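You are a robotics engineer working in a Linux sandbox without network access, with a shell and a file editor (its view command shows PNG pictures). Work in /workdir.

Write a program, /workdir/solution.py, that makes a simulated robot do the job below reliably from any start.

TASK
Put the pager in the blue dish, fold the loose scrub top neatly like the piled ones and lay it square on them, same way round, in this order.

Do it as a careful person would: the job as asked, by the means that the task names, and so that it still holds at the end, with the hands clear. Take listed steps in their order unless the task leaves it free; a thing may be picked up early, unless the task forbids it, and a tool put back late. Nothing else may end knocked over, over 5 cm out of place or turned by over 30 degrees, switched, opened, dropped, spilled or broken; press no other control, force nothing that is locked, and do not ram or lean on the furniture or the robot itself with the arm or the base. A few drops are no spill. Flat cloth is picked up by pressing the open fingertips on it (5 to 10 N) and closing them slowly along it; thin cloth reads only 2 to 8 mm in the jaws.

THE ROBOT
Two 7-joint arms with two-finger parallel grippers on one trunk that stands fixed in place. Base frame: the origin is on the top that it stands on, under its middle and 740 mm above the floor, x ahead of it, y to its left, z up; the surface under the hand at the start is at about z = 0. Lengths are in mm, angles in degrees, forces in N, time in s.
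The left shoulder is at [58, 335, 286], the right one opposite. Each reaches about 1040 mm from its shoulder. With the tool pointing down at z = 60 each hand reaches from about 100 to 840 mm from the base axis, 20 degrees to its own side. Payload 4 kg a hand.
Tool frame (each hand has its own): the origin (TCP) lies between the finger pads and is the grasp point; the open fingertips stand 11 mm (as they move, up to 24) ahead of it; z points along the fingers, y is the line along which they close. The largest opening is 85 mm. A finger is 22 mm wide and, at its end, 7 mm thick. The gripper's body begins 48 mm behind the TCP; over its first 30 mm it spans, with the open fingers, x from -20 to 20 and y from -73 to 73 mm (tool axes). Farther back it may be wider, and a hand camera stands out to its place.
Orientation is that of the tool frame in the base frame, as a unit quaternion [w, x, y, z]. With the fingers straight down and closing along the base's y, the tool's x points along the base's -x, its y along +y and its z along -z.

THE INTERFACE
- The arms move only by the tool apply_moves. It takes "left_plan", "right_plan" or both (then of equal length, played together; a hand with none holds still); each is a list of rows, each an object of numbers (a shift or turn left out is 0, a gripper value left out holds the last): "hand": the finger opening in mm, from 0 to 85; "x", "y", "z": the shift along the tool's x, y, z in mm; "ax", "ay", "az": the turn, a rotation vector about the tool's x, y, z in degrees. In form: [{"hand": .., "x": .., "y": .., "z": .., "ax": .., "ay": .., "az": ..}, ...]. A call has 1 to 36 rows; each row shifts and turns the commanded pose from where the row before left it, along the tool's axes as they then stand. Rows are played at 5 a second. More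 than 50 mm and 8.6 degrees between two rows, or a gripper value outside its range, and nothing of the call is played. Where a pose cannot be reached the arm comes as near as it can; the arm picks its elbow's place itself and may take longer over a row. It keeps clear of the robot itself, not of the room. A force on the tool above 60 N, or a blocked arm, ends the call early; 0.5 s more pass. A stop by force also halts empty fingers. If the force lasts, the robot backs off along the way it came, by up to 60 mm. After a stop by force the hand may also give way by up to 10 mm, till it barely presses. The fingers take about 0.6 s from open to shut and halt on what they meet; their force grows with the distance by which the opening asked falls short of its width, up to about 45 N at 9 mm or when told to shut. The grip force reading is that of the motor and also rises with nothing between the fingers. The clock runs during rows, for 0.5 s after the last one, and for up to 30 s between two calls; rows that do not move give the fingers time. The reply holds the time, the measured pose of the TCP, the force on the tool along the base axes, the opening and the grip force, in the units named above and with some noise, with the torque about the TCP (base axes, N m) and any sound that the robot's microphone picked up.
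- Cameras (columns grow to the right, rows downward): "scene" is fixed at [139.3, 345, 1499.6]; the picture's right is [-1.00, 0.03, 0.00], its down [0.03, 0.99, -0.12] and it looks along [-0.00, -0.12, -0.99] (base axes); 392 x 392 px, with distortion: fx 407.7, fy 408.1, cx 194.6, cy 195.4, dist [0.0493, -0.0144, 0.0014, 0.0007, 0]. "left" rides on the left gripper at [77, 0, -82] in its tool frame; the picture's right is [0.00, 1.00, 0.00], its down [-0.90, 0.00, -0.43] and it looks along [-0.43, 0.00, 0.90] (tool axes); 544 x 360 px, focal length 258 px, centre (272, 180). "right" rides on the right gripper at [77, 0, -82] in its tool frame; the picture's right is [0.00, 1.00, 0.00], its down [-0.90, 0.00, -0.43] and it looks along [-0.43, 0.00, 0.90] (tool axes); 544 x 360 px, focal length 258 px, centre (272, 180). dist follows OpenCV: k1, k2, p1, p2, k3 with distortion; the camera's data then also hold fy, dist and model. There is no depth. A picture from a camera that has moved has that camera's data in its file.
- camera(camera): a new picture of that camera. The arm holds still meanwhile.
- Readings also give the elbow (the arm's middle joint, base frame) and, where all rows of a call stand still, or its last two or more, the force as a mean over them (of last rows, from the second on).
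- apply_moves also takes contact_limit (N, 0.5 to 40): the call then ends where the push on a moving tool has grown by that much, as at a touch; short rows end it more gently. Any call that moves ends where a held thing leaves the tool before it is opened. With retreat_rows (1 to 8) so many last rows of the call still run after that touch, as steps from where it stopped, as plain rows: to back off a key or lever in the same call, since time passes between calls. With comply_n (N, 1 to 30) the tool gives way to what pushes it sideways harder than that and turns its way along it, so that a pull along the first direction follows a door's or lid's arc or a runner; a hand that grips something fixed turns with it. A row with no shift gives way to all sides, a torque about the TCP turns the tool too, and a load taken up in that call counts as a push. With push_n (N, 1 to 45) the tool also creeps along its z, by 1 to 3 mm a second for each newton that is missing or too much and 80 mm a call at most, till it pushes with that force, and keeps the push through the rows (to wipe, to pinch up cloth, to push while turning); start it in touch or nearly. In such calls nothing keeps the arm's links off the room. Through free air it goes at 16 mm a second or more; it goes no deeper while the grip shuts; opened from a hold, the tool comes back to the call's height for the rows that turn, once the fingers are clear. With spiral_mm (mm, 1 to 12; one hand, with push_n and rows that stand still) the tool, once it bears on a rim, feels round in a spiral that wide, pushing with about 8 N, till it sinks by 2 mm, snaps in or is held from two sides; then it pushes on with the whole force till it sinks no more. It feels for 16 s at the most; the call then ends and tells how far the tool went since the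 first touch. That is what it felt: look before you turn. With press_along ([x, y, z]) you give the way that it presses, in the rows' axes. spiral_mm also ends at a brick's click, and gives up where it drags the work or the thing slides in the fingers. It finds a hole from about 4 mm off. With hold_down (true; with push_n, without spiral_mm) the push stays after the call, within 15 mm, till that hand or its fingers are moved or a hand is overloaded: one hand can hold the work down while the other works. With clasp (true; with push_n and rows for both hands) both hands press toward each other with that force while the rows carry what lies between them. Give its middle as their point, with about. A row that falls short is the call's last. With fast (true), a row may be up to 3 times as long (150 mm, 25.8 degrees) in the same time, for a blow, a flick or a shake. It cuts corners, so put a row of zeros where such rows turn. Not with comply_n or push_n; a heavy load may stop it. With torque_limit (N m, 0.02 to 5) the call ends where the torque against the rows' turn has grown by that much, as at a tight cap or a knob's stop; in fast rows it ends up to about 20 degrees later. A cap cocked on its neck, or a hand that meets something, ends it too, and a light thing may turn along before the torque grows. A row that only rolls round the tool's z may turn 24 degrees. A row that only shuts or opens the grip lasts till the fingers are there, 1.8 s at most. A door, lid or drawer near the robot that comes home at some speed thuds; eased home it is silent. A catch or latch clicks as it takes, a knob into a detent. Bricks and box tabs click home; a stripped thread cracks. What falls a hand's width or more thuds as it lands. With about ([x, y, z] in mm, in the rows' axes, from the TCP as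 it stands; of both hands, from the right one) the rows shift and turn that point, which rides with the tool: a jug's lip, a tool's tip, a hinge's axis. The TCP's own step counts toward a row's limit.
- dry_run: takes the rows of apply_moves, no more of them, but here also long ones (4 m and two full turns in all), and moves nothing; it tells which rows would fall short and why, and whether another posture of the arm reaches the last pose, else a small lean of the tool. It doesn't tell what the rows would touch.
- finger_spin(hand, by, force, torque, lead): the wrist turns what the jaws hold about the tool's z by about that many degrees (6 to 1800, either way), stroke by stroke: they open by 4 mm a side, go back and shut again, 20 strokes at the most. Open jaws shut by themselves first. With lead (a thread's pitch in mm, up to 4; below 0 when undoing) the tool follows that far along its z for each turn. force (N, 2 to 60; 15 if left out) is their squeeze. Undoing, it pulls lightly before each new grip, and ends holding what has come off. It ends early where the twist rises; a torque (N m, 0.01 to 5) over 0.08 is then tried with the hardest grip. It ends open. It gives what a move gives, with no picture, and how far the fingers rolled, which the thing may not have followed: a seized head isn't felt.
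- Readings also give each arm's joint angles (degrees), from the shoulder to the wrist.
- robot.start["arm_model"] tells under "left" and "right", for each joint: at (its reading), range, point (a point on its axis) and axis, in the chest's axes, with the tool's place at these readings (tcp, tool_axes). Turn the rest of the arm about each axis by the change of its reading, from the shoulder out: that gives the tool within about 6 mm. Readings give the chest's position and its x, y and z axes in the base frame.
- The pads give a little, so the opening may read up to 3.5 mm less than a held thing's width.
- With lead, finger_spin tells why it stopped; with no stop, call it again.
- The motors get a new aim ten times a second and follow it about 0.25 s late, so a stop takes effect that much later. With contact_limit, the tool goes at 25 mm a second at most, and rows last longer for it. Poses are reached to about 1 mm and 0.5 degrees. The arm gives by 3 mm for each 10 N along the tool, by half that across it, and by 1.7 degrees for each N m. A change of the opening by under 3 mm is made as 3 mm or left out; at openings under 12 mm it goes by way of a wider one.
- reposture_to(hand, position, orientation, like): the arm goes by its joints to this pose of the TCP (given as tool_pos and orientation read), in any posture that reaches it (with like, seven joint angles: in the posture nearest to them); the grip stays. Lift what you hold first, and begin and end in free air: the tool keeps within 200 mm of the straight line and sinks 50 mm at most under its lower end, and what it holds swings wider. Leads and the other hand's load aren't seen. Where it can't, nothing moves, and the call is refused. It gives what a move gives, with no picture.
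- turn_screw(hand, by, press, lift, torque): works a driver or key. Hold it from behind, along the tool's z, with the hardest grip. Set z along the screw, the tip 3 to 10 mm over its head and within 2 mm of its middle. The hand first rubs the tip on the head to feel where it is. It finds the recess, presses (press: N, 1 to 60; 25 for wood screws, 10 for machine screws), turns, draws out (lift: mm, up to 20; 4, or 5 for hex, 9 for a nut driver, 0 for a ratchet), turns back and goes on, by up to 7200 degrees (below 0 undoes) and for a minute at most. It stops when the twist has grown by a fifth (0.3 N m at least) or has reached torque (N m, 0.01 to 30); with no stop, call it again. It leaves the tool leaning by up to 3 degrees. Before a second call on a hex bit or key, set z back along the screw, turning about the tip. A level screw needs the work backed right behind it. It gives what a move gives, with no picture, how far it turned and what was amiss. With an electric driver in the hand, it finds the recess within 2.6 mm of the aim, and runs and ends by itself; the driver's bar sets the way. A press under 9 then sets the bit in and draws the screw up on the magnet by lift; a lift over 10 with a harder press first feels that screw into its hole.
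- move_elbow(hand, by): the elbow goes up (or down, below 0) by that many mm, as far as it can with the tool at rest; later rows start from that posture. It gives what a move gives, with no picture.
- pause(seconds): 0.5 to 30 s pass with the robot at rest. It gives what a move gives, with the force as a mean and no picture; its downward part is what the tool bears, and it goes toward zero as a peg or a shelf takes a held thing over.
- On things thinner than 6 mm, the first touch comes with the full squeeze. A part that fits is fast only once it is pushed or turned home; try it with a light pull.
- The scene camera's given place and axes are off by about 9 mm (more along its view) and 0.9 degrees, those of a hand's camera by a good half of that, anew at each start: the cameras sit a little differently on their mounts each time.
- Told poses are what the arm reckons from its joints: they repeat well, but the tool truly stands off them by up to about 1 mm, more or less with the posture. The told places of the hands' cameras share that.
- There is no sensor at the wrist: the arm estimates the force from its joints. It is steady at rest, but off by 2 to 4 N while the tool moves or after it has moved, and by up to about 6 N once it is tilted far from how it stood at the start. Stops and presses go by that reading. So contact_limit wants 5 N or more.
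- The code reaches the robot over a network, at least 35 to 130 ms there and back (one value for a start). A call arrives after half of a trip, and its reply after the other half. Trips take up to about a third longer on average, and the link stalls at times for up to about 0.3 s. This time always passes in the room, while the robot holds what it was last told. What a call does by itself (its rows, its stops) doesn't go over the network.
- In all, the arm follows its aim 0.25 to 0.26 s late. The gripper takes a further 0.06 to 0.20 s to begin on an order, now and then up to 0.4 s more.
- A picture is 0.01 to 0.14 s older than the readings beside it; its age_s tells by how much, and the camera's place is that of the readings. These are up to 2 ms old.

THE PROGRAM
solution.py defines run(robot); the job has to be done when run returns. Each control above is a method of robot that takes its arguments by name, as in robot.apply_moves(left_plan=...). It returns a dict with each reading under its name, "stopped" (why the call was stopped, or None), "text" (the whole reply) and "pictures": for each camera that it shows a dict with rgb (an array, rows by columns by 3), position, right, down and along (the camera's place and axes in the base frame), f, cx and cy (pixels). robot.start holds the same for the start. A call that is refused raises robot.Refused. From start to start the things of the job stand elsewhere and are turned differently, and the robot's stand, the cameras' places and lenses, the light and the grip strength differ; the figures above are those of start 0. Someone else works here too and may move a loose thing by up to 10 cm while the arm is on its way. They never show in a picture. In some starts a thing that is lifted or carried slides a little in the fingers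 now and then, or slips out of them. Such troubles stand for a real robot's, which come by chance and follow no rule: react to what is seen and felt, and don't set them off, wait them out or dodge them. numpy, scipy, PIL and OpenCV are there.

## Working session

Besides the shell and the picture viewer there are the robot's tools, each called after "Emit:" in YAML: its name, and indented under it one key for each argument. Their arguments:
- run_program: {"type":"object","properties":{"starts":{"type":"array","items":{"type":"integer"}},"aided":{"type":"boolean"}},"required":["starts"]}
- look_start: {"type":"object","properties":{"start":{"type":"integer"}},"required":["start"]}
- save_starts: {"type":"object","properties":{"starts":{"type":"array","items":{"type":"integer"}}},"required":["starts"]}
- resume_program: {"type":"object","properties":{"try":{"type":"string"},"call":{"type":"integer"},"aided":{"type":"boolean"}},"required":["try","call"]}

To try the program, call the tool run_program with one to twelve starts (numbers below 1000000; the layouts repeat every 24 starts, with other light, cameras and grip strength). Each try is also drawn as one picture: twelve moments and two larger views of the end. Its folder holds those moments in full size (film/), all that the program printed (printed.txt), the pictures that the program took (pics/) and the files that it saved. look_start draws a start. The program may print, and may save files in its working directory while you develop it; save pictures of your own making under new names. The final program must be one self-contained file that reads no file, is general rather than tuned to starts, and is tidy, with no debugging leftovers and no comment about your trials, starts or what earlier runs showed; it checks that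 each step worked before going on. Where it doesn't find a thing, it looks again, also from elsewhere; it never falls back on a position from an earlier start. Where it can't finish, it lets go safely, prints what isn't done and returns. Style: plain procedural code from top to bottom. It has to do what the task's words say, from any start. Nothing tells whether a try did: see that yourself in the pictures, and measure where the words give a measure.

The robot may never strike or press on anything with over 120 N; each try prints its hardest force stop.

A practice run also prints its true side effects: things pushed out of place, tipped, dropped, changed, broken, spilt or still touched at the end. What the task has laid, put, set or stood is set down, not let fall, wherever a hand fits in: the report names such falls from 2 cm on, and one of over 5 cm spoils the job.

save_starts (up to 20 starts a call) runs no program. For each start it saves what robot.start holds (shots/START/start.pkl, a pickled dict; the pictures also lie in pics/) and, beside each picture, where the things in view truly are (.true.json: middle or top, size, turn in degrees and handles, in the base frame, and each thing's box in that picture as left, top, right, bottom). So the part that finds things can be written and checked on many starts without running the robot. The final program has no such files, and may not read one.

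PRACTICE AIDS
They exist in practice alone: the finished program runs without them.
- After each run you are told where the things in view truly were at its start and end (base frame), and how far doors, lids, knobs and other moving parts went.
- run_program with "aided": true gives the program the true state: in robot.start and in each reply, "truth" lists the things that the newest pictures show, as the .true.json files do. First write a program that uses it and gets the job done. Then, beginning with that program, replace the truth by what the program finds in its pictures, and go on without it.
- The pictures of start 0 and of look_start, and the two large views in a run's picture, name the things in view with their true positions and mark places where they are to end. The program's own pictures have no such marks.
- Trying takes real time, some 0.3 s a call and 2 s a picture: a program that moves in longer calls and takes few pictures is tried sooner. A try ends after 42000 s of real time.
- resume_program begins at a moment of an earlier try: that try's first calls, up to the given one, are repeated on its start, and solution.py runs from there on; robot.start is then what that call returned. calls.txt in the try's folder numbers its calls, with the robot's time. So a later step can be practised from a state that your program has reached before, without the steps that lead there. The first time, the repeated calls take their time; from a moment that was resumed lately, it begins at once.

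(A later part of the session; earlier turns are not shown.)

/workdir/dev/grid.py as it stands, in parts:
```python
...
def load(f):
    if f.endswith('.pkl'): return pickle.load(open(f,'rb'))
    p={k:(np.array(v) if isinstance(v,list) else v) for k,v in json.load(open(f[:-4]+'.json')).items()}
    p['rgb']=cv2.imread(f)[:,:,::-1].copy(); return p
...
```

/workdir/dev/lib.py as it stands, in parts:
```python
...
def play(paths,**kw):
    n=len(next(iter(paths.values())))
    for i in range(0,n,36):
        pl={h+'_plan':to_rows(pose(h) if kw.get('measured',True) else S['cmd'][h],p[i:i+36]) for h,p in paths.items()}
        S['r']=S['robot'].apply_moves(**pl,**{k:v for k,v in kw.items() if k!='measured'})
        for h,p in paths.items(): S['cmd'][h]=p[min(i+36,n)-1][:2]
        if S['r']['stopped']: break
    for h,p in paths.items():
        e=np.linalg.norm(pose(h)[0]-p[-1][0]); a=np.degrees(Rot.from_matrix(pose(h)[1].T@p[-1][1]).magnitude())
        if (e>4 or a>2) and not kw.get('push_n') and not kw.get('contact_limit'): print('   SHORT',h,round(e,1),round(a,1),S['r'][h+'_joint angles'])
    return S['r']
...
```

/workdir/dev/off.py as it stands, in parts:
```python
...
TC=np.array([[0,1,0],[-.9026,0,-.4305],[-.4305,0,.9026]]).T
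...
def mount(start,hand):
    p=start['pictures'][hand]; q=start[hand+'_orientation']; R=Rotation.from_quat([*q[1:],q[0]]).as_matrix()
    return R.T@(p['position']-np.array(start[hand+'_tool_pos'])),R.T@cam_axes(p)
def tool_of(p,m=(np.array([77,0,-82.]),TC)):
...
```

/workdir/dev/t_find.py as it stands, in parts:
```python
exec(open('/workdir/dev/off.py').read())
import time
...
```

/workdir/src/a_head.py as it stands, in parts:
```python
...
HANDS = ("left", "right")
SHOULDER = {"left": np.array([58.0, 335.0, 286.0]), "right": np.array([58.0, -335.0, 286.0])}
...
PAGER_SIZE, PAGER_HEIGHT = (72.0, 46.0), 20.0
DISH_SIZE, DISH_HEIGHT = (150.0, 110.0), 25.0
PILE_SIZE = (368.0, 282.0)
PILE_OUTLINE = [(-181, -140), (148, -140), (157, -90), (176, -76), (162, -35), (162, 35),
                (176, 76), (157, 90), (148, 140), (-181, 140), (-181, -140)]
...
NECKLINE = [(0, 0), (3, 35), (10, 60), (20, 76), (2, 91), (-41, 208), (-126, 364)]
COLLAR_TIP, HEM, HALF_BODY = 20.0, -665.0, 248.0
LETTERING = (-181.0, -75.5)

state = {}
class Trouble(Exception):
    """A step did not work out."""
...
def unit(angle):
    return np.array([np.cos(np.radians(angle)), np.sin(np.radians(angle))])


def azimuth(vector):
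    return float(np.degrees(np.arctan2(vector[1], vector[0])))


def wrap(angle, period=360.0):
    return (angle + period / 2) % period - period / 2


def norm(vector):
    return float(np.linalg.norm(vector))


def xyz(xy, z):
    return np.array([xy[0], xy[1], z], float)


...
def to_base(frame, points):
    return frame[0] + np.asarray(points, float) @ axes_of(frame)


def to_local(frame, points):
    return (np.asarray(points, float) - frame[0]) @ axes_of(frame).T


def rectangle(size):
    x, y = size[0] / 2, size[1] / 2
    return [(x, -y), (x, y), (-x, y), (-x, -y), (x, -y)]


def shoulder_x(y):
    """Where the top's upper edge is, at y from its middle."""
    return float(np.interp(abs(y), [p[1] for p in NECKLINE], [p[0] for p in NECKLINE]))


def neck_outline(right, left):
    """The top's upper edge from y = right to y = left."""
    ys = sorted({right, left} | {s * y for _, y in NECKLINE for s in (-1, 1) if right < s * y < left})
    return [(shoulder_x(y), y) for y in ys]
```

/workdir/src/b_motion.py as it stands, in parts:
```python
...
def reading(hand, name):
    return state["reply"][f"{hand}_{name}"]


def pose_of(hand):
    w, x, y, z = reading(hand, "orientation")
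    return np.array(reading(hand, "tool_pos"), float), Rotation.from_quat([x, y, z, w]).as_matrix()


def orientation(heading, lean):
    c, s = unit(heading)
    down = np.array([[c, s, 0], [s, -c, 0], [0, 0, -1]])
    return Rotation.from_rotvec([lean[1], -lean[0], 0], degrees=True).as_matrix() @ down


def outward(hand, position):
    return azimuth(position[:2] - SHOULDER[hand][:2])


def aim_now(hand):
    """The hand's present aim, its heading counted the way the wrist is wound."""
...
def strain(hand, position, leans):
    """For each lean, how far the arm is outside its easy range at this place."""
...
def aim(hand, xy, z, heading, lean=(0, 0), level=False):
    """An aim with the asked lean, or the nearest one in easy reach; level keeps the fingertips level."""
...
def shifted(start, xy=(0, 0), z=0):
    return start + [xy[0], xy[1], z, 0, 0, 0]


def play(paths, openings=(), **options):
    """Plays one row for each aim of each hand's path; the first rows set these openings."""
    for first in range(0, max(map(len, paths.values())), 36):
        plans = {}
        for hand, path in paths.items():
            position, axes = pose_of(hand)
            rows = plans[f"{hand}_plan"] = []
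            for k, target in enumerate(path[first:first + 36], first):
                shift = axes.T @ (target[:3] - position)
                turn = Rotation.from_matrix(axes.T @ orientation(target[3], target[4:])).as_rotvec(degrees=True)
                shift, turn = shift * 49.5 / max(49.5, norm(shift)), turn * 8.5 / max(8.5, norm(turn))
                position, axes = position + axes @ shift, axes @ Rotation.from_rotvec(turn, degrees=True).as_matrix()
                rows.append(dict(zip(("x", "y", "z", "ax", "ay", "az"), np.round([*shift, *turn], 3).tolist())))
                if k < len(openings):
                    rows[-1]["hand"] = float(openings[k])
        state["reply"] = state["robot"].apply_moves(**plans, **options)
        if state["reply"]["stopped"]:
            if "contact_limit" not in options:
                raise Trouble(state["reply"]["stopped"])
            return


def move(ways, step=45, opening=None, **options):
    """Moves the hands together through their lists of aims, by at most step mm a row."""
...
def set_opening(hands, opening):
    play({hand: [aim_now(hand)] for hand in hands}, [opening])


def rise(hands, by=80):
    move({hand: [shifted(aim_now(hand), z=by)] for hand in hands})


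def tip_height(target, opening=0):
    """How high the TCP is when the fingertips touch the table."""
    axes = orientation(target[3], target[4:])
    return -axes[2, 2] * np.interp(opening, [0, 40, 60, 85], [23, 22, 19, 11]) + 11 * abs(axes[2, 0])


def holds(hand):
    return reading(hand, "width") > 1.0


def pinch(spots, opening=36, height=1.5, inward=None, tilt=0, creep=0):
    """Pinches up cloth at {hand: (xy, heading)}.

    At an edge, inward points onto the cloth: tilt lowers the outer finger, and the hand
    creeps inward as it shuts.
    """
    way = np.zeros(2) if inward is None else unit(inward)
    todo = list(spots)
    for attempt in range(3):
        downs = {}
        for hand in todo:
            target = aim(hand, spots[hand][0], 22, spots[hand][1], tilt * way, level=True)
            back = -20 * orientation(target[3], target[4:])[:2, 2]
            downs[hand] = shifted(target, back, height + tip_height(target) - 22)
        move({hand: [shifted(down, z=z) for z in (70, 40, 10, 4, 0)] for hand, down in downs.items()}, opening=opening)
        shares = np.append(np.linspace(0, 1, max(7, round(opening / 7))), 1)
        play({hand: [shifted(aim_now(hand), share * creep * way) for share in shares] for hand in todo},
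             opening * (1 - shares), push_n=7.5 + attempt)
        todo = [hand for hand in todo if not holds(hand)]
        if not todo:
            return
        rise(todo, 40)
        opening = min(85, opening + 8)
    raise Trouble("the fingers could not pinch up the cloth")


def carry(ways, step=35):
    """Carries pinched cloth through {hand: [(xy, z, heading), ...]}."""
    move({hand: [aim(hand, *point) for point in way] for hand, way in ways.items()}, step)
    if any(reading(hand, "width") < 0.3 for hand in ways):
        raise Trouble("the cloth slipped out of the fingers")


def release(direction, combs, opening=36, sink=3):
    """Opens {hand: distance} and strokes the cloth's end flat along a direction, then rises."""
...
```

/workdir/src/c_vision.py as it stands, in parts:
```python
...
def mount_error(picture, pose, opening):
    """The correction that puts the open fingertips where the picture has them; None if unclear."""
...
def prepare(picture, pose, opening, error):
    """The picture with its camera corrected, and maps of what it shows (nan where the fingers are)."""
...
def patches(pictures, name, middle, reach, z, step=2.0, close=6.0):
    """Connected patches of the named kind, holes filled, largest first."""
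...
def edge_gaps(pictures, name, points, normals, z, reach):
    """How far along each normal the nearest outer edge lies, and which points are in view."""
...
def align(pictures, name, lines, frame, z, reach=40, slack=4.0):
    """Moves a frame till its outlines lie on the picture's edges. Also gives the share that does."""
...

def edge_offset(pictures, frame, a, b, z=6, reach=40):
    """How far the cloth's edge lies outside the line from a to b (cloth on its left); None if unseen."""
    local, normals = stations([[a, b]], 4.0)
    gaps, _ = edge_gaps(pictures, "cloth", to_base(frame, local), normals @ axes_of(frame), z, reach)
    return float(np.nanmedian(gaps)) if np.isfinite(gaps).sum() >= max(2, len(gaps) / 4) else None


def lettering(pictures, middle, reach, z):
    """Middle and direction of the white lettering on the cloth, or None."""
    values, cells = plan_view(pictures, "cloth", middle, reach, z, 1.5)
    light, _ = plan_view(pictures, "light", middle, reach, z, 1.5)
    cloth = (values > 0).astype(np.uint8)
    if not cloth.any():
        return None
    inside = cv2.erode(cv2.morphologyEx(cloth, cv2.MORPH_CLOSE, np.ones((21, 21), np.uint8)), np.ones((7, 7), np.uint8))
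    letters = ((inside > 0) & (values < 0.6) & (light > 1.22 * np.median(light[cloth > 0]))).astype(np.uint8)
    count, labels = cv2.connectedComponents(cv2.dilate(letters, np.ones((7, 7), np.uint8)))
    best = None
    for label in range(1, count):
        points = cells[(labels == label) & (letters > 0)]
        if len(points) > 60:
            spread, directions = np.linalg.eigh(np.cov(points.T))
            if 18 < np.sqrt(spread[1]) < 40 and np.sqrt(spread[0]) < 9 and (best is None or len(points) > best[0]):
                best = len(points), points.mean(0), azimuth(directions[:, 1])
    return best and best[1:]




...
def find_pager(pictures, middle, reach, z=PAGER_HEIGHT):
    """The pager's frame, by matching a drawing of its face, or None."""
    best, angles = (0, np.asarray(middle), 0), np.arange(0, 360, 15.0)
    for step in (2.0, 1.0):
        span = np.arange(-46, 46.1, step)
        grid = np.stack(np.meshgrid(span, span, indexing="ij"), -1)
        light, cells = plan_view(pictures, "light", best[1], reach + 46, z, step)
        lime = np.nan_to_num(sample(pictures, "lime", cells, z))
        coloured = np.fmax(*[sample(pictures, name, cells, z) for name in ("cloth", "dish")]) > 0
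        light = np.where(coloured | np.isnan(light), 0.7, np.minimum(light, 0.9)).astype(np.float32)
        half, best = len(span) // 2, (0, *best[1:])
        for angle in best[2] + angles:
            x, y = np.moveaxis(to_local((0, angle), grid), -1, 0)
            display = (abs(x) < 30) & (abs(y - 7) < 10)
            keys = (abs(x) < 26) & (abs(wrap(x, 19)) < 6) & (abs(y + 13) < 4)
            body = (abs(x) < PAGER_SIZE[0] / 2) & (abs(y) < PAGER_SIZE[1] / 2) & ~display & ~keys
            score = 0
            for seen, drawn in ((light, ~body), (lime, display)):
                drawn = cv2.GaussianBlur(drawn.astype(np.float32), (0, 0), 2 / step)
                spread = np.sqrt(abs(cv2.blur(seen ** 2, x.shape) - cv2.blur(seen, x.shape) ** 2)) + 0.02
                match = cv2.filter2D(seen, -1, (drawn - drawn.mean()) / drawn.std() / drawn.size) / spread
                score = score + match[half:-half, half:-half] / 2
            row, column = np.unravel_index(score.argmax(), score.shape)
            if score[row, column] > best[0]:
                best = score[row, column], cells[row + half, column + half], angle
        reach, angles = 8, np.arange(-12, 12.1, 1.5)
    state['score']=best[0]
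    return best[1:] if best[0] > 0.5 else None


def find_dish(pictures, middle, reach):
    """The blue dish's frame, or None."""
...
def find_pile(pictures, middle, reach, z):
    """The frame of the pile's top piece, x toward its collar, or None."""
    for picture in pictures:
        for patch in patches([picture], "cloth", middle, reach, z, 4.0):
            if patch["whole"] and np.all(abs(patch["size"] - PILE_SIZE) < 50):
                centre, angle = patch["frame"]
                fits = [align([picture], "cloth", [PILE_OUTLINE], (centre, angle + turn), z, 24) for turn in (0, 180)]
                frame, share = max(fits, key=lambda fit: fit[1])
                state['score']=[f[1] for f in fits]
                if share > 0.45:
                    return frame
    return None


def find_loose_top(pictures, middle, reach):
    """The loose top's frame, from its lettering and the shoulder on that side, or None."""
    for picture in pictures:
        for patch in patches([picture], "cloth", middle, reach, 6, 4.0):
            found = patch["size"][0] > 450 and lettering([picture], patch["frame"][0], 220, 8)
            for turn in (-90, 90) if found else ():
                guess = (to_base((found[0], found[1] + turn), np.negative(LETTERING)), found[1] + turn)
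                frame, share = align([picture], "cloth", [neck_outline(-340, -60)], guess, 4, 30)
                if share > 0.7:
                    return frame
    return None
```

```bash
cd /workdir; python3 - <<'E'
s=open('/workdir/src/c_vision.py').read()
old=s[s.index('def edge_offset'):s.index('def lettering')]
new='''def edge_point(pictures, frame, point, facing, length=50, z=8, reach=45):
    """The cloth's edge near a point of a frame, facing that way, in the frame; None if unseen."""
    points = point + np.arange(-length / 2, length / 2 + 1, 4.0)[:, None] * unit(facing + 90)
    normals = np.tile(unit(facing + frame[1]), (len(points), 1))
    gaps, _ = edge_gaps(pictures, "cloth", to_base(frame, points), normals, z, reach)
    return point + np.nanmedian(gaps) * unit(facing) if np.isfinite(gaps).mean() > 0.4 else None


'''
s=s.replace(old,new).replace("    state['score']=best[0]\n","    state['score']=best[0] #DBG\n").replace("                state['score']=[f[1] for f in fits]\n","")
s=s.replace("best[0] > 0.5 else","best[0] > 0.48 else")
s=s.replace('''def find_loose_top(''','''def find_outline(pictures, name, outline, guess, z, reach=40):
    """The frame near a guessed one in which an outline lies on the picture's edges, or None."""
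    frame, share = align(pictures, name, [outline], guess, z, reach)
    dbg('  outline', name, 'moved', to_local(guess, frame[0]), round(frame[1] - guess[1], 1), 'share', round(share, 2)) #DBG
    return frame if share > 0.55 else None


def find_loose_top(''')
s+='''

def find_hem_corner(pictures, top):
    """The hem's corner that lay under the flat sleeve, as a frame with the cloth between its axes."""
    near = to_base(top, (-145, -375))
    borders = [patch["border"] for patch in patches(pictures, "cloth", near, 160, 2) if patch["area"] > 3000]
    borders = [border for border in borders if np.median(to_local(state["room"], border)[:, 1]) > 0]
    if not borders:
        return None
    tip = borders[0][np.argmax(borders[0] @ unit(top[1] - 70))]
    return find_outline(pictures, "cloth", [(0, 90), (0, 0), (90, 0)], (tip, top[1] + 65), 2, 25)


def find_strip_end(pictures, body, half_widths):
    """The hem's two corners, near the robot and far from it, in the body's frame; None if unseen."""
    corners = []
    for side, half in zip((1, -1), half_widths):
        edge = edge_point(pictures, body, (HEM + 60, side * half), side * 90)
        if edge is None:
            return None
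        hem = edge_point(pictures, body, (HEM, edge[1] - side * 25), 180, 30)
        corners.append(np.array([HEM if hem is None else hem[0], edge[1]]))
    return corners


def find_packet(pictures, guess):
    """The folded top's frame (origin between the collar's tips), length and outline; None if unseen."""
    for patch in patches(pictures, "cloth", guess[0], 300, 12, 1.5):
        if patch["whole"] and np.all(abs(patch["size"] - PILE_SIZE) < 70):
            frame = (patch["frame"][0], guess[1] + wrap(patch["frame"][1] - guess[1], 180))
            edges = [edge_point(pictures, frame, (x, side * patch["size"][1] / 2), side * 90, 60, 12)
                     for x in (-120, 90) for side in (1, -1)]
            if all(edge is not None for edge in edges):
                back, front = to_base(frame, (edges[0] + edges[1]) / 2), to_base(frame, (edges[2] + edges[3]) / 2)
                frame = (front, azimuth(front - back))
                outline = to_local(frame, patch["border"])
                tips, fold = outline[:, 0].max(), np.percentile(outline[:, 0], 8)
                dbg('  packet L', round(tips - fold), 'W', round(edges[0][1] - edges[1][1]), round(edges[2][1] - edges[3][1])) #DBG
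                return (to_base(frame, (tips, 0)), frame[1]), tips - fold, outline - (tips, 0)
    return None
'''
open('/workdir/src/c_vision.py','w').write(s)
s=open('/workdir/src/a_head.py').read()
s=s.replace('''COLLAR_TIP, HEM, HALF_BODY = 20.0, -665.0, 248.0
LETTERING = (-181.0, -75.5)
''','''COLLAR_TIP, HEM = 20.0, -660.0
LETTERING = (-172.0, -75.0)

# Places in the room's frame: x = 0 is the table's far edge, y = 0 the side of the pile.
NEAR_FOLD_X = -438.0
HEM_CLEARANCE = 50.0
SHOULDER_WIDTH, HEM_WIDTH = 282.0, 272.0
''')
open('/workdir/src/a_head.py','w').write(s)
E
cat > src/d_steps.py <<'E'


# ---------------------------------------------------------------- looking

def look(hand):
    """A prepared picture from a hand's camera; the first ones also tell how it sits on its mount."""
    picture = state["robot"].camera(camera=hand)["pictures"][hand]
    dbg_look(hand, picture) #DBG
    pose, opening, errors = pose_of(hand), reading(hand, "width"), state["mount errors"][hand]
    if opening > 80 and len(errors) < 5:
        error = mount_error(picture, pose, opening)
        if error is not None:
            errors.append(error)
            dbg('  mount', hand, error * [1, 1, 1, 57.3]) #DBG
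    return prepare(picture, pose, opening, np.median(errors, 0) if errors else np.zeros(4))


def hover(spots):
    """Brings the open hands to {hand: (xy, z, heading)}, unless they are there."""
    targets = {hand: aim(hand, *spot) for hand, spot in spots.items()}
    if any(norm(target - aim_now(hand)) > 6 or reading(hand, "width") < 80 for hand, target in targets.items()):
        move({hand: [target] for hand, target in targets.items()}, opening=85)


def seek(hand, name, spot, find):
    """Looks from (xy, z, heading) till find() sees the thing, from higher up and other sides if need be."""
    xy, z, heading = spot
    for higher, turn in ((0, 0), (100, -35), (min(300, 520 - z), 25)):
        hover({hand: (xy, z + higher, heading + turn)})
        found = find([look(hand)])
        if found is not None:
            return found
        dbg('  not seen:', name) #DBG
    raise Trouble(f"could not find {name}")


def easy_heading(hand, xy, heading):
    """This heading or its opposite, whichever winds the wrist less."""
    out = outward(hand, xy)
    return out + wrap(heading - out, 180)


def room(x, y):
    return to_base(state["room"], (x, y))


def in_room(xy):
    return to_local(state["room"], xy)


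def facing(angle):
    return state["room"][1] + angle


def set_room(edge, pile):
    """The room's frame, from the table's edge and the pile."""
    side = to_local(edge, to_base(pile, PILE_OUTLINE))[:, 1].max() + 8
    state["room"], state["pile"] = (to_base(edge, (0, side)), edge[1]), pile


# ---------------------------------------------------------------- the steps

def survey():
    """Finds the table's edge, the pile, the loose top, the dish and the pager."""
    finders = {"edge": find_table_edge,
               "pile": lambda pictures: find_pile(pictures, (450, 0), 850, 50),
               "top": lambda pictures: find_loose_top(pictures, (450, 0), 850),
               "dish": lambda pictures: find_dish(pictures, (450, 0), 850),
               "pager": lambda pictures: find_pager(pictures[-1:], (350, -200), 550)
               or find_pager(pictures[-2:-1], (350, 200), 550)}
    found = dict.fromkeys(finders)
    for spots in (((380, 300), (380, -300)), ((450, 50), (680, -470)), ((250, 600), (300, -100))):
        move({hand: [aim(hand, spot, 490, 0, (12, 0))] for hand, spot in zip(HANDS, spots)}, opening=85)
        pictures = [look(hand) for hand in HANDS]
        found = {name: found[name] or find(pictures) for name, find in finders.items()}
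        if all(found.values()):
            state.update(found)
            set_room(found["edge"], found["pile"])
            dbg('survey', {k: (v[0].round().tolist(), round(v[1], 1)) for k, v in found.items()}) #DBG
            return
    raise Trouble("could not find the " + " or the ".join(name for name in found if not found[name]))


def locate_pager(hand, near):
    """The pager's frame as seen from right above it."""
    for _ in range(4):
        pager = seek(hand, "the pager", (near[0], 150, easy_heading(hand, near[0], near[1])),
                     lambda pictures: find_pager(pictures, near[0], 1.1 * reading(hand, "tool_pos")[2]))
        dbg('  pager', pager[0], round(pager[1]), round(state['score'], 2)) #DBG
        if norm(pager[0] - pose_of(hand)[0][:2]) < 25 and pose_of(hand)[0][2] < 200:
            break
        near = pager
    return pager


def pick_pager(hand, pager):
    """Grips the pager across its width, with the fingertips just clear of what it lies on."""
    heading = easy_heading(hand, pager[0], pager[1])
    move({hand: [aim(hand, pager[0], z, heading, level=True) for z in (90, 50)]}, opening=70)
    move({hand: [aim(hand, pager[0], 22, heading, level=True)]}, 10, contact_limit=8)
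    if state["reply"]["stopped"]:
        rise([hand], 5)
    set_opening([hand], 37)
    if abs(reading(hand, "width") - PAGER_SIZE[1]) > 6:
        raise Trouble("the fingers missed the pager")
    return pose_of(hand)[0][2]


def bring_pager(hand, grip_height):
    """Carries the pager low over the table and sets it down in the dish, wherever that now is."""
    start, dish, z = aim_now(hand), state["dish"], grip_height + 45
    heading = easy_heading(hand, dish[0], dish[1] + 90)
    ys = in_room(start[:2])[1], in_room(dish[0])[1]
    way = [shifted(start, z=45)]
    if abs(ys[1] - ys[0]) > 250:
        way += [aim(hand, room(-150, y), z, turn) for y, turn in zip(np.linspace(*ys, 5)[[1, 3]], (start[3], heading))]
    move({hand: way + [aim(hand, dish[0], z, heading)]}, 35)
    seen = find_outline([look(hand)], "dish", rectangle(DISH_SIZE), dish, DISH_HEIGHT - 2)
    for higher in (130, 260):
        if seen is None:
            move({hand: [aim(hand, dish[0], z + higher, heading)]})
            seen = find_dish([look(hand)], dish[0], 300)
    if seen is None:
        raise Trouble("could not find the dish")
    state["dish"], heading = seen, heading + wrap(seen[1] + 90 - heading, 180)
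    move({hand: [aim(hand, seen[0], height, heading, level=True) for height in (z, z - 12)]})
    move({hand: [aim(hand, seen[0], 22, heading, level=True)]}, 10, contact_limit=6)
    if reading(hand, "width") < PAGER_SIZE[1] - 6:
        raise Trouble("the pager slipped out of the fingers")
    dbg_status('set down') #DBG
    set_opening([hand], 62)
    rise([hand], 60)


def put_pager_in_dish():
    upright = np.zeros((1, 2))
    hand = min(HANDS, key=lambda hand: sum(strain(hand, xyz(state[name][0], 25), upright)[0]
                                           for name in ("pager", "dish")))
    other = HANDS[hand == "left"]
    hover({other: (SHOULDER[other][:2] + (330, 150 if other == "left" else -150), 350, 0)})
    pager = state["pager"]
    for _ in range(7):
        pager = locate_pager(hand, pager)
        if norm(pager[0] - state["dish"][0]) < 200:
            state["dish"] = seek(hand, "the dish", (state["dish"][0], 220, aim_now(hand)[3]),
                                 lambda pictures: find_dish(pictures, state["dish"][0], 300))
            corners = to_local(state["dish"], to_base(pager, rectangle(PAGER_SIZE)))
            dbg('  in dish', abs(corners).max(0)) #DBG
            if np.all(abs(corners) < np.array(DISH_SIZE) / 2):
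                return
        try:
            bring_pager(hand, pick_pager(hand, pager))
        except Trouble as trouble:
            print(f"Taking the pager anew: {trouble}.")
            let_go()
        now = aim_now(hand)
        pager = (now[:2], now[3])
    raise Trouble("the pager would not stay in the fingers")


def locate_pile():
    """Looks at the pile from above."""
    xy, angle = state["pile"]
    pile = seek("right", "the pile", (xy, 440, easy_heading("right", xy, angle + 60)),
                lambda pictures: find_pile(pictures, xy, 420, state.get("pile height", 60) - 10))
    dbg('pile', pile[0], round(pile[1], 1)) #DBG
    return pile


def measure_pile():
    """Finds the pile's place and, by a light touch, its height; then leaves room for the hem."""
    set_room(state["edge"], locate_pile())
    xy, heading = state["pile"][0], aim_now("right")[3]
    move({"right": [aim("right", xy, 150, heading, level=True)]})
    move({"right": [aim("right", xy, 20, heading, level=True)]}, 10, contact_limit=7)
    state["pile height"] = aim_now("right")[2] - tip_height(aim_now("right"), 85)
    dbg_status('pile height %.1f' % state["pile height"]) #DBG
    rise(["right"], 150)
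    gap = in_room(to_base(state["dish"], rectangle(DISH_SIZE)))[:, 1].min()
    state["hem y"] = float(np.clip(gap + HEM - COLLAR_TIP, 18, HEM_CLEARANCE))
    dbg('gap', round(gap), 'hem y', state["hem y"]) #DBG


def locate_shoulder():
    """The loose top's frame as seen from right above its flat shoulder."""
    top = state["top"]
    for _ in range(4):
        hover({"left": (to_base(top, (-40, -190)), 150, top[1] - 20)})
        seen = find_outline([look("left")], "cloth", neck_outline(-330, -60), top, 3, 30)
        if seen is not None and norm(to_local(top, to_base(seen, (-40, -190))) - (-40, -190)) < 20:
            return seen
        middle = to_base(top, (-150, -50))
        top = seen or seek("left", "the loose top", (middle, 480, top[1]),
                           lambda pictures: find_loose_top(pictures, middle, 600))
    raise Trouble("could not find the loose top's shoulder")


def spread_top():
    """Lifts the top by a shoulder and the hem's corner on that side, and lays it out face up."""
    top = locate_shoulder()
    pinch({"left": (to_base(top, (shoulder_x(190) - 6.5, -190)), top[1] - 20)})
    carry({"left": [(to_base(top, (-63, -108)), 220, top[1] + 20)]})
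    corner = seek("right", "the hem's corner", (to_base(top, (-145, -365)), 170, top[1] + 150),
                  lambda pictures: find_hem_corner(pictures, top))
    dbg('corner', corner[0], round(corner[1])) #DBG
    pinch({"right": (to_base(corner, (23, 23)), corner[1] + 90)}, height=-1)
    hem = state["hem y"] + 25
    neck = hem + 585
    left = [(-160, neck - 180, 330, 45), (-180, neck - 60, 500, 70), (-200, neck, 600, 70), (-310, neck, 570, 70),
            (-430, neck, 450, 70), (-320, neck, 340, 70), (-25, neck, 40, 70)]
    right = [(-200, hem + 60, 250, 130), (-190, hem + 25, 500, 100), (-200, hem, 630, 90), (-310, hem, 600, 90),
             (-430, hem, 480, 90), (-285, hem, 340, 90), (10, hem, 40, 90)]
    carry({hand: [(room(x, y), z, facing(turn)) for x, y, z, turn in way] for hand, way in zip(HANDS, (left, right))})
    release(facing(0), dict.fromkeys(HANDS, 5), 40, 0)
    state["body"] = (room(-197, neck + 45), facing(90))


def look_at_top(right, left, find_hem):
    """Looks at both ends of the top as it lies along the table.

    Gives the picture of the neck, the neck's frame and what find_hem() sees in the body's frame.
    """
    body = state["body"]
    spots = {"left": (to_base(body, (-60, -30)), 280, body[1]), "right": (to_base(body, (HEM + 60, -30)), 280, body[1])}
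    hover(spots)

    def find_neck(pictures):
        neck = find_outline(pictures, "cloth", neck_outline(right, left), body, 4)
        return neck and (pictures, neck)

    pictures, neck = seek("left", "the collar", spots["left"], find_neck)
    state["body"] = (neck[0], facing(90))
    dbg('neck', neck[0], round(neck[1] - facing(90), 1)) #DBG
    return pictures, neck, seek("right", "the hem", spots["right"], find_hem)


def hem_near(pictures, y):
    """The hem's edge at y of the body's frame; its usual place if it touches the pile."""
    hem = edge_point(pictures, state["body"], (HEM, y), 180, z=3)
    return np.array([HEM, y]) if hem is None and in_room(to_base(state["body"], (HEM, y)))[1] < 25 else hem


def turn_over():
    """Lifts the top by its far fold line and lays it face down toward the robot, that side folded in."""
    _, neck, hem = look_at_top(-150, 150, lambda pictures: hem_near(pictures, -160))
    spots = to_base(neck, (shoulder_x(156) - 17, -156)), to_base(state["body"], hem + (22, 0))
    dbg('hem', hem, 'spots', spots) #DBG
    pinch({hand: (spot, facing(90)) for hand, spot in zip(HANDS, spots)})
    right = state["hem y"] + 25
    left = right + norm(spots[0] - spots[1]) + 2
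    way = [(-70, 100), (-100, 540), (50, 520), (50, 400), (-150, 300), (NEAR_FOLD_X + 70, 110), (NEAR_FOLD_X, 33)]
    carry({hand: [(room(x, y), z, facing(90)) for x, z in way] for hand, y in zip(HANDS, (left, right))})
    release(facing(180), dict.fromkeys(HANDS, 3), 36, 0)
    state["body"] = (room(NEAR_FOLD_X + 135, left + 32), facing(90))


def fold_far_side():
    """Folds the far side in by its sleeve and the hem's corner."""
    pictures, neck, (near, far) = look_at_top(-250, 60, lambda pictures: find_strip_end(pictures, state["body"], (125, 255)))
    body = state["body"]
    reach = min(-in_room(neck[0])[0] - 20, 300)
    sleeve = edge_point(pictures, body, (shoulder_x(reach - 15), 15 - reach), 0, 20, 3)
    fold = edge_point(pictures, body, (-100, 138), 90)
    if sleeve is None or fold is None:
        raise Trouble("the top does not lie flat")
    half = np.clip(SHOULDER_WIDTH - fold[1] - 6, 132, 148)
    spots = {"left": np.array([sleeve[0] - 36, -reach]), "right": far + (22, 22)}
    travels = {"left": 2 * (reach - half - 19), "right": 2 * (near[1] - far[1] - 22 - HEM_WIDTH - 13)}
    dbg('near', near, 'far', far, 'fold', fold, 'sleeve', sleeve, 'reach', reach, 'travels', travels) #DBG
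    pinch({hand: (to_base(body, spot), body[1]) for hand, spot in spots.items()}, height=0)
    ways = {}
    for hand, spot in spots.items():
        radius = (travels[hand] - 18) / 2
        arc = [(18 + radius * (1 - c), 29 + 0.9 * radius * s) for c, s in map(unit, range(30, 180, 30))]
        ways[hand] = [(to_base(body, spot + (0, y)), z, body[1]) for y, z in arc + [(travels[hand], 36)]]
    carry(ways, 25)
    release(facing(180), {"left": 35, "right": 25}, 36, 0)


def look_at_strip():
    """The hem's corners of the top folded lengthwise, after a check of its width."""
    halves = (SHOULDER_WIDTH / 2,) * 2
    pictures, _, corners = look_at_top(-110, 110, lambda pictures: find_strip_end(pictures, state["body"], halves))
    sides = [edge_point(pictures, state["body"], (-150, side * halves[0]), side * 90, 160) for side in (1, -1)]
    dbg('strip', corners, sides, [edge_point(pictures, state["body"], (x, -141), -90, 8) for x in (-40, -70, -100, -130)]) #DBG
    if any(side is None for side in sides) or corners[0][1] - corners[1][1] > HEM_WIDTH + 45:
        raise Trouble("the sides did not stay folded")
    return corners


def slide(spots, shift):
    """Presses lightly on the cloth at {hand: (xy, heading)} and slides to the places shift() gives."""
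    def aims(share, z):
        return {hand: aim(hand, *shift(spot, share)[:1], z[hand], shift(spot, share)[1], level=True) for hand, spot in spots.items()}


def press_and_slide(ways, z, push):
    """Presses the open fingertips lightly on the cloth at height z and slides it along {hand: [(xy, heading), ...]}."""
    paths = {}
    for hand, way in ways.items():
        aims = [aim(hand, xy, z + 19, heading, level=True) for xy, heading in way]
        paths[hand] = [shifted(target, -19 * orientation(target[3], target[4:])[:2, 2], tip_height(target, 60) - 19)
                       for target in aims]
    move({hand: [shifted(path[0], z=75)] for hand, path in paths.items()}, opening=60)
    move({hand: [shifted(path[0], z=10), path[0]] for hand, path in paths.items()}, 25)
    play({hand: path[:1] * 3 + path for hand, path in paths.items()}, push_n=push)
    dbg_status('slid') #DBG
    rise(ways)


def fold_across():
    """Draws the strip toward the pile by its hem, and folds the hem over to the shoulders."""
    near, far = look_at_strip()
    lack = HEM_CLEARANCE - in_room(to_base(state["body"], [near, far]))[:, 1].min()
    if lack > 10:
        way = [(to_base(state["body"], (near + far) / 2 + (45 + x, 0)), facing(90)) for x in np.linspace(0, lack + 4, 5)]
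        press_and_slide({"right": way}, 4, 4)
        near, far = look_at_strip()
    body = state["body"]
    spots = {"left": far + (15, 5), "right": near + (15, -5)}
    hover({hand: (to_base(body, spot), 200, facing(0)) for hand, spot in spots.items()})
    pinch({hand: (to_base(body, spot), facing(0)) for hand, spot in spots.items()}, 42, 3, facing(90), 5)
    half = (spots["right"][1] - spots["left"][1]) / 2 - 2

    def ways(frame, way):
        return {hand: [(to_base(frame, (x, side * half)), 24 + z, frame[1] - 90) for x, z in way]
                for hand, side in zip(HANDS, (-1, 1))}

    hem = (to_base(body, (spots["left"] + spots["right"]) / 2), facing(90))
    carry(ways(hem, [(27, 80), (57, 200), (-23, 260), (-133, 260), (22, 280), (110, 265)]))
    guess = (to_base(hem, (402 - COLLAR_TIP, 0)), facing(90))
    pictures = [look(hand) for hand in HANDS]
    neck = find_outline(pictures, "cloth", neck_outline(-125, 125), guess, 4) or guess
    neck = (neck[0], facing(90))
    sides = [edge_point(pictures, neck, (-110, side * SHOULDER_WIDTH / 2), side * 90, 100) for side in (1, -1)]
    middle = 0 if any(side is None for side in sides) else (sides[0][1] + sides[1][1]) / 2
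    dbg('mid-arc', neck[0], sides) #DBG
    tips = (to_base(neck, (COLLAR_TIP, middle)), facing(90))
    carry(ways(tips, [(-215, 200), (-152, 110), (-120, 18)]))
    release(tips[1], dict.fromkeys(HANDS, 50))
    state["packet"] = (to_base(tips, (-PILE_SIZE[0] / 2, 0)), tips[1])


def turn_packet():
    """Slides the folded top round so that both hands reach its collar."""
    (start, angle), end = state["packet"], (room(-232, 245), facing(40))
    frames = [(start + (end[0] - start) * share, angle + (end[1] - angle) * share) for share in np.linspace(0, 1, 11)]
    press_and_slide({"left": [(to_base(frame, (85, 0)), frame[1]) for frame in frames],
                     "right": [(to_base(frame, (-130, 0)), frame[1]) for frame in frames]}, 17, 4)
    state["packet"] = end


def lay_on_pile():
    """Takes the folded top by its shoulders and lays it on the pile, which turns it face up."""
    guess = state["packet"]
    spot = (guess[0], 440, facing(20))
    hover({"left": spot, "right": (state["pile"][0], 440, easy_heading("right", state["pile"][0], state["pile"][1] + 60))})
    pile = locate_pile()
    packet, length, outline = seek("left", "the folded top", spot, lambda pictures: find_packet(pictures, guess))
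    band = outline[(outline[:, 0] < -50) & (outline[:, 0] > -90), 1]
    ys = {"left": band.max() - 22, "right": band.min() + 22}
    edge = np.mean([outline[abs(outline[:, 1] - y) < 11, 0].max() for y in ys.values()]) + 3
    opening = float(np.clip(2 * (length - 341) + 25 + edge, 50, 80))
    dbg('packet', packet, 'length', length, 'ys', ys, 'edge', edge, 'opening', opening) #DBG
    spots = {hand: (to_base(packet, (edge - opening / 2, y)), packet[1] - 90) for hand, y in ys.items()}
    hover({hand: (xy, 200, heading) for hand, (xy, heading) in spots.items()})
    pinch(spots, opening, 5, packet[1] + 180, 10, opening / 2)
    hang = length + edge - opening

    def ways(frame, way):
        return {hand: [(to_base(frame, (x, ys[hand])), 24 + z, frame[1] - 90) for x, z in way] for hand in HANDS}

    held = (to_base(packet, (edge - opening, 0)), packet[1])
    carry(ways(held, [(-10, 60), (-60, 190), (-150, 310), (-180, 410)]))
    fold = (to_base(pile, (PILE_OUTLINE[0][0], 0)), pile[1] + 180)
    between = ((to_base(held, (-180, 0)) + fold[0]) / 2, held[1] + wrap(fold[1] - held[1]) / 2)
    carry(ways(between, [(0, 430)]))
    height = state["pile height"]
    carry(ways(fold, [(x, z + height) for x, z in ((35, hang + 70), (35, hang + 25), (25, hang - 10), (-25, hang - 55),
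                                                  (-120, hang - 130), (70 - hang, 85), (-hang, 14))]), 30)
    release(pile[1], dict.fromkeys(HANDS, 75), 40, 4)
    state["pile"] = pile


def check_result():
    """Looks whether the top lies square on the pile, lettering up."""
    pile, z = state["pile"], state["pile height"] + 25
    spot = (to_base(pile, (0, -30)), 440, easy_heading("right", pile[0], pile[1] + 60))
    hover({"left": (room(-200, 400), 300, facing(0)), "right": spot})
    middle, angle = seek("right", "the lettering", spot, lambda pictures: lettering(pictures, pile[0], 200, z))
    dbg('lettering', to_local(pile, middle), wrap(angle - pile[1] - 90, 180)) #DBG


def let_go():
    """Lowers what the hands hold till it rests, opens them and lifts them clear."""
    holding = [hand for hand in HANDS if 0.3 < reading(hand, "width") < PAGER_SIZE[1] + 6]
    if holding:
        move({hand: [shifted(aim_now(hand), z=min(0, 26 - aim_now(hand)[2]))] for hand in holding}, contact_limit=8)
    low = [hand for hand in HANDS if aim_now(hand)[2] < 200]
    if low or holding:
        set_opening(set(low + holding), 62)
        rise(set(low + holding), 100)


STEPS = [("finding the things", survey), ("putting the pager in the dish", put_pager_in_dish),
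         ("measuring the pile", measure_pile), ("spreading the top", spread_top),
         ("turning it over", turn_over), ("folding its far side", fold_far_side),
         ("folding it across", fold_across), ("turning the packet", turn_packet),
         ("laying it on the pile", lay_on_pile), ("checking that it lies square", check_result)]


def run(robot):
    state.update({"robot": robot, "reply": robot.start, "mount errors": {hand: [] for hand in HANDS}})
    first = dbg_begin(robot) #DBG
    for index, (_, step) in enumerate(STEPS):
        if dbg_step(index, first): continue #DBG
        try:
            step()
        except (Trouble, robot.Refused) as trouble:
            print(f"Stopped: {trouble}. Not done: {', '.join(name for name, _ in STEPS[index:])}.")
            try:
                let_go()
            except (Trouble, robot.Refused) as trouble:
                print(f"Could not clear the hands: {trouble}.")
            return
    print("The pager is in the dish and the folded top lies on the pile.")
E
python3 - <<'E'
s=open('/workdir/src/d_steps.py').read()
a=s.index('def slide(spots'); b=s.index('def press_and_slide')
open('/workdir/src/d_steps.py','w').write(s[:a]+s[b:])
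s=open('/workdir/src/b_motion.py').read()
s=s.replace('''        todo = [hand for hand in todo if not holds(hand)]
''','''        dbg_status('pinch') #DBG
        todo = [hand for hand in todo if not holds(hand)]
''').replace('''        if state["reply"]["stopped"]:
''','''        dbg_call(paths, first, options) #DBG
        if state["reply"]["stopped"]:
''').replace('''    if any(reading(hand, "width") < 0.3''','''    dbg_status('carried') #DBG
    if any(reading(hand, "width") < 0.3''')
open('/workdir/src/b_motion.py','w').write(s)
E
cat > src/z_debug.py <<'E'


# dev only
import os, pickle, time
np.set_printoptions(precision=1, suppress=True, linewidth=200)
RESUME = None  #RESUME
D = {"t0": time.time(), "n": 0, "truth": None}
def fmt(a):
    if isinstance(a, (float, np.floating)): return '%.4g' % a
    if isinstance(a, dict): return '{' + ', '.join(f'{k}: {fmt(v)}' for k, v in a.items()) + '}'
    if isinstance(a, (list, tuple)): return '(' + ' '.join(map(fmt, a)) + ')'
    return str(a)
def dbg(*a):
    with open('log.txt', 'a') as f: print(*map(fmt, a), file=f)
def dbg_status(tag):
    r = state["reply"]
    dbg(' ', tag, 't=%.0f/%.0f' % (r['time_s'], time.time() - D['t0']), r['stopped'] or '', *[f"|{h[0]} {[round(v) for v in r[h+'_tool_pos']]} w{r[h+'_width']} F{[round(v) for v in r[h+'_contact_force']]}" for h in HANDS])
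def dbg_call(paths, first, options):
    if state["reply"]["stopped"]: dbg('   STOPPED', state["reply"]["stopped"])
    for h, p in paths.items():
        t = p[min(len(p), first + 36) - 1]; pos, R = pose_of(h)
        e = norm(pos - t[:3]); a = np.degrees(Rotation.from_matrix(R.T @ orientation(t[3], t[4:])).magnitude())
        if (e > 5 or a > 2.5) and not options: dbg('   SHORT', h, round(e, 1), round(a, 1), t.round(), reading(h, 'joint angles'), state["reply"]["text"].split('\n')[0][:150])
def dbg_look(hand, picture):
    for t in D["truth"] or []:
        if t['name'] == 'teal scrub top' and t['centre'] != D.get('last'):
            f = lambda a: [int(v) for v in a]; c = t['own_corners']; D['last'] = t['centre']
            dbg('   TRUE H-', f(c[0]), 'H+', f(c[1]), 'T+', f(c[2]), 'T-', f(c[3]), 'neck', f(t['neck']), 'top', t['top_z'])
    pickle.dump((picture, pose_of(hand), reading(hand, 'width'), state["mount errors"][hand]), open('look%02d_%d_%s.pkl' % (D['n'], D['step'], hand[0]), 'wb')); D['n'] += 1
class Spy:
    def __init__(s, robot): s.robot = robot; s.Refused = robot.Refused; s.calls = 0
    def __getattr__(s, name):
        def call(**k):
            s.calls += 1; r = getattr(s.robot, name)(**k)
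            if name == 'camera': D["truth"] = r.get('truth')
            return r
        return call
def dbg_begin(robot):
    state["robot"] = Spy(robot)
    if not RESUME: return 0
    state.update(pickle.load(open(f'/workdir/runs/{RESUME[0]}/state{RESUME[1]}.pk', 'rb')))
    state["reply"] = robot.start if 'left_tool_pos' in robot.start else robot.pause(seconds=0.5)
    return RESUME[1]
def dbg_step(index, first):
    if index < first: return True
    D['step'] = index
    pickle.dump({k: v for k, v in state.items() if k not in ('robot', 'reply')}, open(f'state{index}.pk', 'wb'))
    dbg('==', index, STEPS[index][0], 'calls', state["robot"].calls, 't=%.0f/%.0f' % (state["reply"]['time_s'], time.time() - D['t0']))
E
cat > dev/build.sh <<'E'
#!/bin/bash
# build.sh [final | RUN STEP]
cd /workdir
if [ "$1" = final ]; then cat src/[a-y]_*.py | grep -v '#DBG' > solution.py
else cat src/[a-z]_*.py > solution.py
  [ -n "$1" ] && sed -i "s/^RESUME = None/RESUME = ('$1', $2)/" solution.py
fi
python3 -m py_compile solution.py && wc -l solution.py; python3 -m pyflakes solution.py 2>/dev/null
E
chmod +x dev/build.sh; sed -i 's/\[a-y\]_/[a-z]_/' dev/off.py; cat >> dev/off.py <<'E'
def dbg(*a): print(*map(fmt,a))
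def lookpic(f):
    p,pose,w,E=pickle.load(open(f,'rb')); return prepare(p,pose,w,np.median(E,0) if E else np.zeros(4))
E
dev/build.sh; cat runs/016_start0/calls.txt | head -30 | cut -c1-150
```

```text
1030 solution.py
1 5.4 s apply_moves
2 9.4 s apply_moves
3 11.3 s apply_moves
4 13.0 s apply_moves
5 14.2 s apply_moves
6 17.6 s apply_moves
7 20.8 s apply_moves
8 22.8 s apply_moves
9 23.9 s apply_moves
10 25.3 s apply_moves
11 29.3 s apply_moves
12 30.6 s apply_moves
13 32.1 s apply_moves
14 35.5 s apply_moves
15 38.2 s apply_moves
16 38.5 s camera
17 40.5 s apply_moves
18 42.1 s apply_moves
19 45.1 s apply_moves
20 50.3 s apply_moves
21 57.2 s apply_moves
22 58.5 s apply_moves
23 60.4 s apply_moves
24 64.3 s apply_moves
25 64.4 s camera
26 68.4 s apply_moves
27 70.7 s apply_moves
28 79.5 s apply_moves
29 85.9 s apply_moves
30 86.0 s camera
```

```bash
cd /workdir; cat > dev/mock.py <<'E'
exec(open('/workdir/dev/off.py').read())
os.makedirs('/tmp/mock',exist_ok=True); os.chdir('/tmp/mock')
B=len(sys.argv)>1 and sys.argv[1]=='B'
W=(np.array([230,-540.]) if B else np.zeros(2),44.6 if B else 0)
def w(p): return to_base(W,p)
def wf(p,a): return (w(p),W[1]+a)
SC=dict(pile=wf((370,-320),184),dish=wf((390,640),150),pager=wf((170,-70),83),top=wf((513,298),0))
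exec(os.environ.get('SC',''))
class Mock:
    class Refused(Exception): pass
    def __init__(s):
        s.p={'left':np.array([442,624,279.]),'right':np.array([375,23,295.])}; s.R={h:orientation(180,(0,0)) for h in HANDS}
        s.w={h:85.2 for h in HANDS}; s.t=0; s.rel={'left':140,'right':133}; s.start=s.reply(None); s.held=None
    def reply(s,stop):
        r={'time_s':s.t,'stopped':stop,'text':''}
        for h in HANDS:
            q=Rotation.from_matrix(s.R[h]).as_quat(); r.update({h+'_tool_pos':list(s.p[h]),h+'_orientation':[q[3],*q[:3]],h+'_width':s.w[h],h+'_contact_force':[0,0,0],h+'_joint angles':[0]*6+[s.rel[h]*(-1 if h=='left' else 1)]})
        return r
    def apply_moves(s,contact_limit=None,push_n=None,**plans):
        stop=None; assert len({len(v) for v in plans.values()})==1
        for k,rows in plans.items():
            h=k[:-5]; assert 1<=len(rows)<=36; worst=0; ml=0; mr=0
            for r in rows:
                d=np.array([r['x'],r['y'],r['z']]); a=np.array([r['ax'],r['ay'],r['az']]); assert norm(d)<=50 and norm(a)<=8.6
                s.p[h]=s.p[h]+s.R[h]@d; s.R[h]=s.R[h]@Rotation.from_rotvec(a,degrees=True).as_matrix()
                if 'hand' in r:
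                    assert 0<=r['hand']<=85; s.w[h]=max(r['hand'],4)
                    if r['hand']==37: s.w[h]=45; s.held=h
                    elif s.held==h: s.held=None; SC['pager']=(s.p[h][:2].copy(),azimuth(s.R[h][:,0]))
                ln=np.degrees(np.arccos(np.clip(-s.R[h][2,2],-1,1)))*unit(azimuth(s.R[h][:,2])); hd=-azimuth(orientation(0,ln).T@s.R[h][:,0])
                s.rel[h]+=wrap(hd-outward(h,s.p[h])-s.rel[h]); worst=max(worst,strain(h,s.p[h],ln[None])[0]); ml=max(ml,norm(ln)); mr=max(mr,abs(s.rel[h]))
                if contact_limit and D['step']==2 and s.p[h][2]<72: stop='contact'; break
            if worst>2500 or ml>30 or mr>140: print('      !',h,s.p[h].round(),'strain',round(worst**.5),'lean',round(ml),'rel',round(mr))
        s.t+=len(rows)*.2+.5; return s.reply(stop)
    def camera(s,camera):
        h=camera; A=s.R[h]@TC; pic=dict(position=s.p[h]+s.R[h]@[77,0,-82.],right=A[:,0],down=A[:,1],along=A[:,2],f=258.,cx=272.,cy=180.)
        v,u=np.mgrid[:360,:544]; ray=A[:,2]+((u-272)/258)[...,None]*A[:,0]+((v-180)/258)[...,None]*A[:,1]
        def at(z): return pic['position'][:2]+ray[...,:2]*((z-pic['position'][2])/np.minimum(ray[...,2],-1e-3))[...,None]
        im=np.full((360,544,3),190,'u1'); im[to_local(W,at(0))[...,0]>598]=90
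        def poly(fr,pts,z,c):
            m=np.zeros((1600,1600),'u1'); cv2.fillPoly(m,[np.round(np.array(pts)+800).astype('i4')],1)
            L=(to_local(fr,at(z))+800).astype('f4'); im[cv2.remap(m,L[...,0],L[...,1],cv2.INTER_NEAREST)>0]=c
        teal=(70,150,140); st=D['step']; b=state.get('body'); text=lambda fr,c,z:poly((to_base(fr,c),fr[1]),rectangle((12,100)),z,(240,240,240))
        if st<=3:
            poly(SC['top'],neck_outline(-364,120)+[(-300,200),(-380,-260),(-281,-290)],4,teal); text(SC['top'],LETTERING,6)
            if s.w['left']<10: poly((to_base(SC['top'],(-140,-380)),SC['top'][1]+65),[(0,0),(400,0),(0,220)],2,teal)
        if st==4: poly(b,neck_outline(-190,220)+[(-660,220),(-660,-200)],4,teal)
        if st==5: poly(b,neck_outline(-310,135)+[(-660,135),(-660,-250),(-263,-250),(-280,-310)],4,teal)
        if st==6:
            if s.w['left']<10: b=(to_base(b,(-268,6)),b[1])
            poly(b,neck_outline(-141,141)+[(-660,136),(-660,-136)],6,teal)
        if st==8: poly((to_base(state['packet'],(165,0)),state['packet'][1]),neck_outline(-141,141)+[(-352,138),(-352,-138)],12,teal)
        poly(SC['dish'],rectangle(DISH_SIZE),20,(20,60,170)); poly(SC['pile'],PILE_OUTLINE,50,teal); text(SC['pile'],(-16,-72),60)
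        if not s.held:
            poly(SC['pager'],rectangle(PAGER_SIZE),20,(30,30,30)); poly((to_base(SC['pager'],(0,7)),SC['pager'][1]),rectangle((60,20)),20,(175,195,150))
        pic['rgb']=im; return {'pictures':{h:pic}}
run(Mock())
E
python3 dev/mock.py 2>&1 | cut -c1-190
```

```text
== 0 finding the things calls 0 t=0/0
survey {edge: ((598 0) 0), pile: ((370 -320) 184), top: ((514 298) -0.1), dish: ((389 644) 150), pager: ((171 -72) 81)}
== 1 putting the pager in the dish calls 3 t=6/2
  pager [170. -70.] 82 0.89
  outline dish moved [-2.6  2.3] 0.3 share 0.97
  set down t=25/3  |l [390, 641, 22] w45 F[0, 0, 0] |r [388, -485, 350] w85.0 F[0, 0, 0]
  pager [390.5 641.1] 60 0.85
  in dish [23.4 39.6]
== 2 measuring the pile calls 20 t=28/3
  not seen: the pile
pile [ 370.  -320.1] 184
   STOPPED contact
  pile height 59.0 t=37/3 contact |l [390, 641, 220] w85.0 F[0, 0, 0] |r [370, -320, 70] w85.0 F[0, 0, 0]
gap 713 hem y 32.76
== 3 spreading the top calls 27 t=38/3
  outline cloth moved [-0.6  0.3] 0.1 share 1
  pinch t=45/3  |l [472, 108, 24] w4 F[0, 0, 0] |r [370, -320, 220] w85.0 F[0, 0, 0]
  carried t=47/3  |l [450, 190, 220] w4 F[0, 0, 0] |r [370, -320, 220] w85.0 F[0, 0, 0]
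  outline cloth moved [-4.4 -6.1] -2.4 share 0.83
corner [377.9 -87.4] 63
  pinch t=55/3  |l [450, 190, 220] w4 F[0, 0, 0] |r [368, -56, 22] w4 F[0, 0, 0]
  carried t=65/3  |l [573, 483, 40] w4 F[0, 0, 0] |r [608, -102, 40] w4 F[0, 0, 0]
== 4 turning it over calls 41 t=68/3
  outline cloth moved [0.7 0. ] 0.1 share 1
neck [401.  528.7] 0.1
hem [-661.5 -160. ] spots ([557. 490.] [ 561.  -110.8])
  pinch t=75/4  |l [557, 490, 25] w4 F[0, 0, 0] |r [561, -111, 25] w4 F[0, 0, 0]
  carried t=84/4  |l [160, 501, 33] w4 F[0, 0, 0] |r [160, -102, 33] w4 F[0, 0, 0]
== 5 folding its far side calls 51 t=87/4
  outline cloth moved [ 0.6 -0. ] 0 share 1
neck [295.  533.4] 0
near [-659.5  133.5] far [-659.5 -248.5] fold [-100.   133.5] sleeve [ -73.7 -268. ] reach 283 travels {left: 242.9, right: 150}
  pinch t=94/4  |l [578, 424, 23] w4 F[0, 0, 0] |r [522, -104, 23] w4 F[0, 0, 0]
  carried t=98/4  |l [335, 424, 36] w4 F[0, 0, 0] |r [372, -104, 36] w4 F[0, 0, 0]
== 6 folding it across calls 60 t=101/4
  outline cloth moved [0.7 0.1] 0 share 1
neck [294.9 534.1] 0
strip ([-659.5  136.5] [-659.5 -136.5]) ([-150.   139.5] [-150.  -140.5]) ([ -40.  -140.5] [ -70.  -141.5] [-100.  -140.5] [-130.  -140.5])
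  slid t=107/4  |l [325, 473, 280] w85.0 F[0, 0, 0] |r [295, -61, 23] w60.0 F[0, 0, 0]
  outline cloth moved [0.7 0.1] 0 share 1
neck [294.8 534.8] 0
strip ([-659.5  136.5] [-659.5 -136.5]) ([-150.   139.5] [-150.  -140.5]) ([ -40.  -140.5] [ -70.  -141.5] [-100.  -140.5] [-130.  -140.5])
  pinch t=117/4  |l [426, -111, 26] w4 F[0, 0, 0] |r [169, -111, 28] w4 F[0, 0, 0]
  carried t=122/4  |l [424, 0, 289] w4 F[0, 0, 0] |r [165, 0, 289] w4 F[0, 0, 0]
  outline cloth moved [-3.   7.2] -0.1 share 1
mid-arc [287.7 269.3] ([-110.   138.5] [-110.  -141.5])
  carried t=124/5  |l [419, 169, 42] w4 F[0, 0, 0] |r [160, 169, 42] w4 F[0, 0, 0]
== 7 turning the packet calls 80 t=128/5
  slid t=135/5  |l [431, 140, 36] w60.0 F[0, 0, 0] |r [266, 2, 36] w60.0 F[0, 0, 0]
== 8 laying it on the pile calls 84 t=136/5
  not seen: the pile
pile [ 369.9 -320.1] 184
  not seen: the folded top
  packet L 372 W 279 282
packet ([507.8 203.6] 39.84) length 372 ys {left: 120.6, right: -119.5} edge -20.96 opening 66.13
  pinch t=149/5  |l [366, 243, 28] w4 F[0, 0, 0] |r [520, 58, 28] w4 F[0, 0, 0]
  carried t=153/5  |l [225, 125, 434] w4 F[0, 0, 0] |r [379, -59, 434] w4 F[0, 0, 0]
  carried t=155/5  |l [382, -26, 454] w4 F[0, 0, 0] |r [471, -248, 454] w4 F[0, 0, 0]
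      ! left [ 258. -207.   97.] strain 6 lean 33 rel 41
  carried t=161/5  |l [258, -207, 97] w4 F[0, 0, 0] |r [275, -447, 97] w4 F[0, 0, 0]
== 9 checking that it lies square calls 100 t=165/5
lettering [-17.2 -73.7] -0.04368
The pager is in the dish and the folded top lies on the pile.
```

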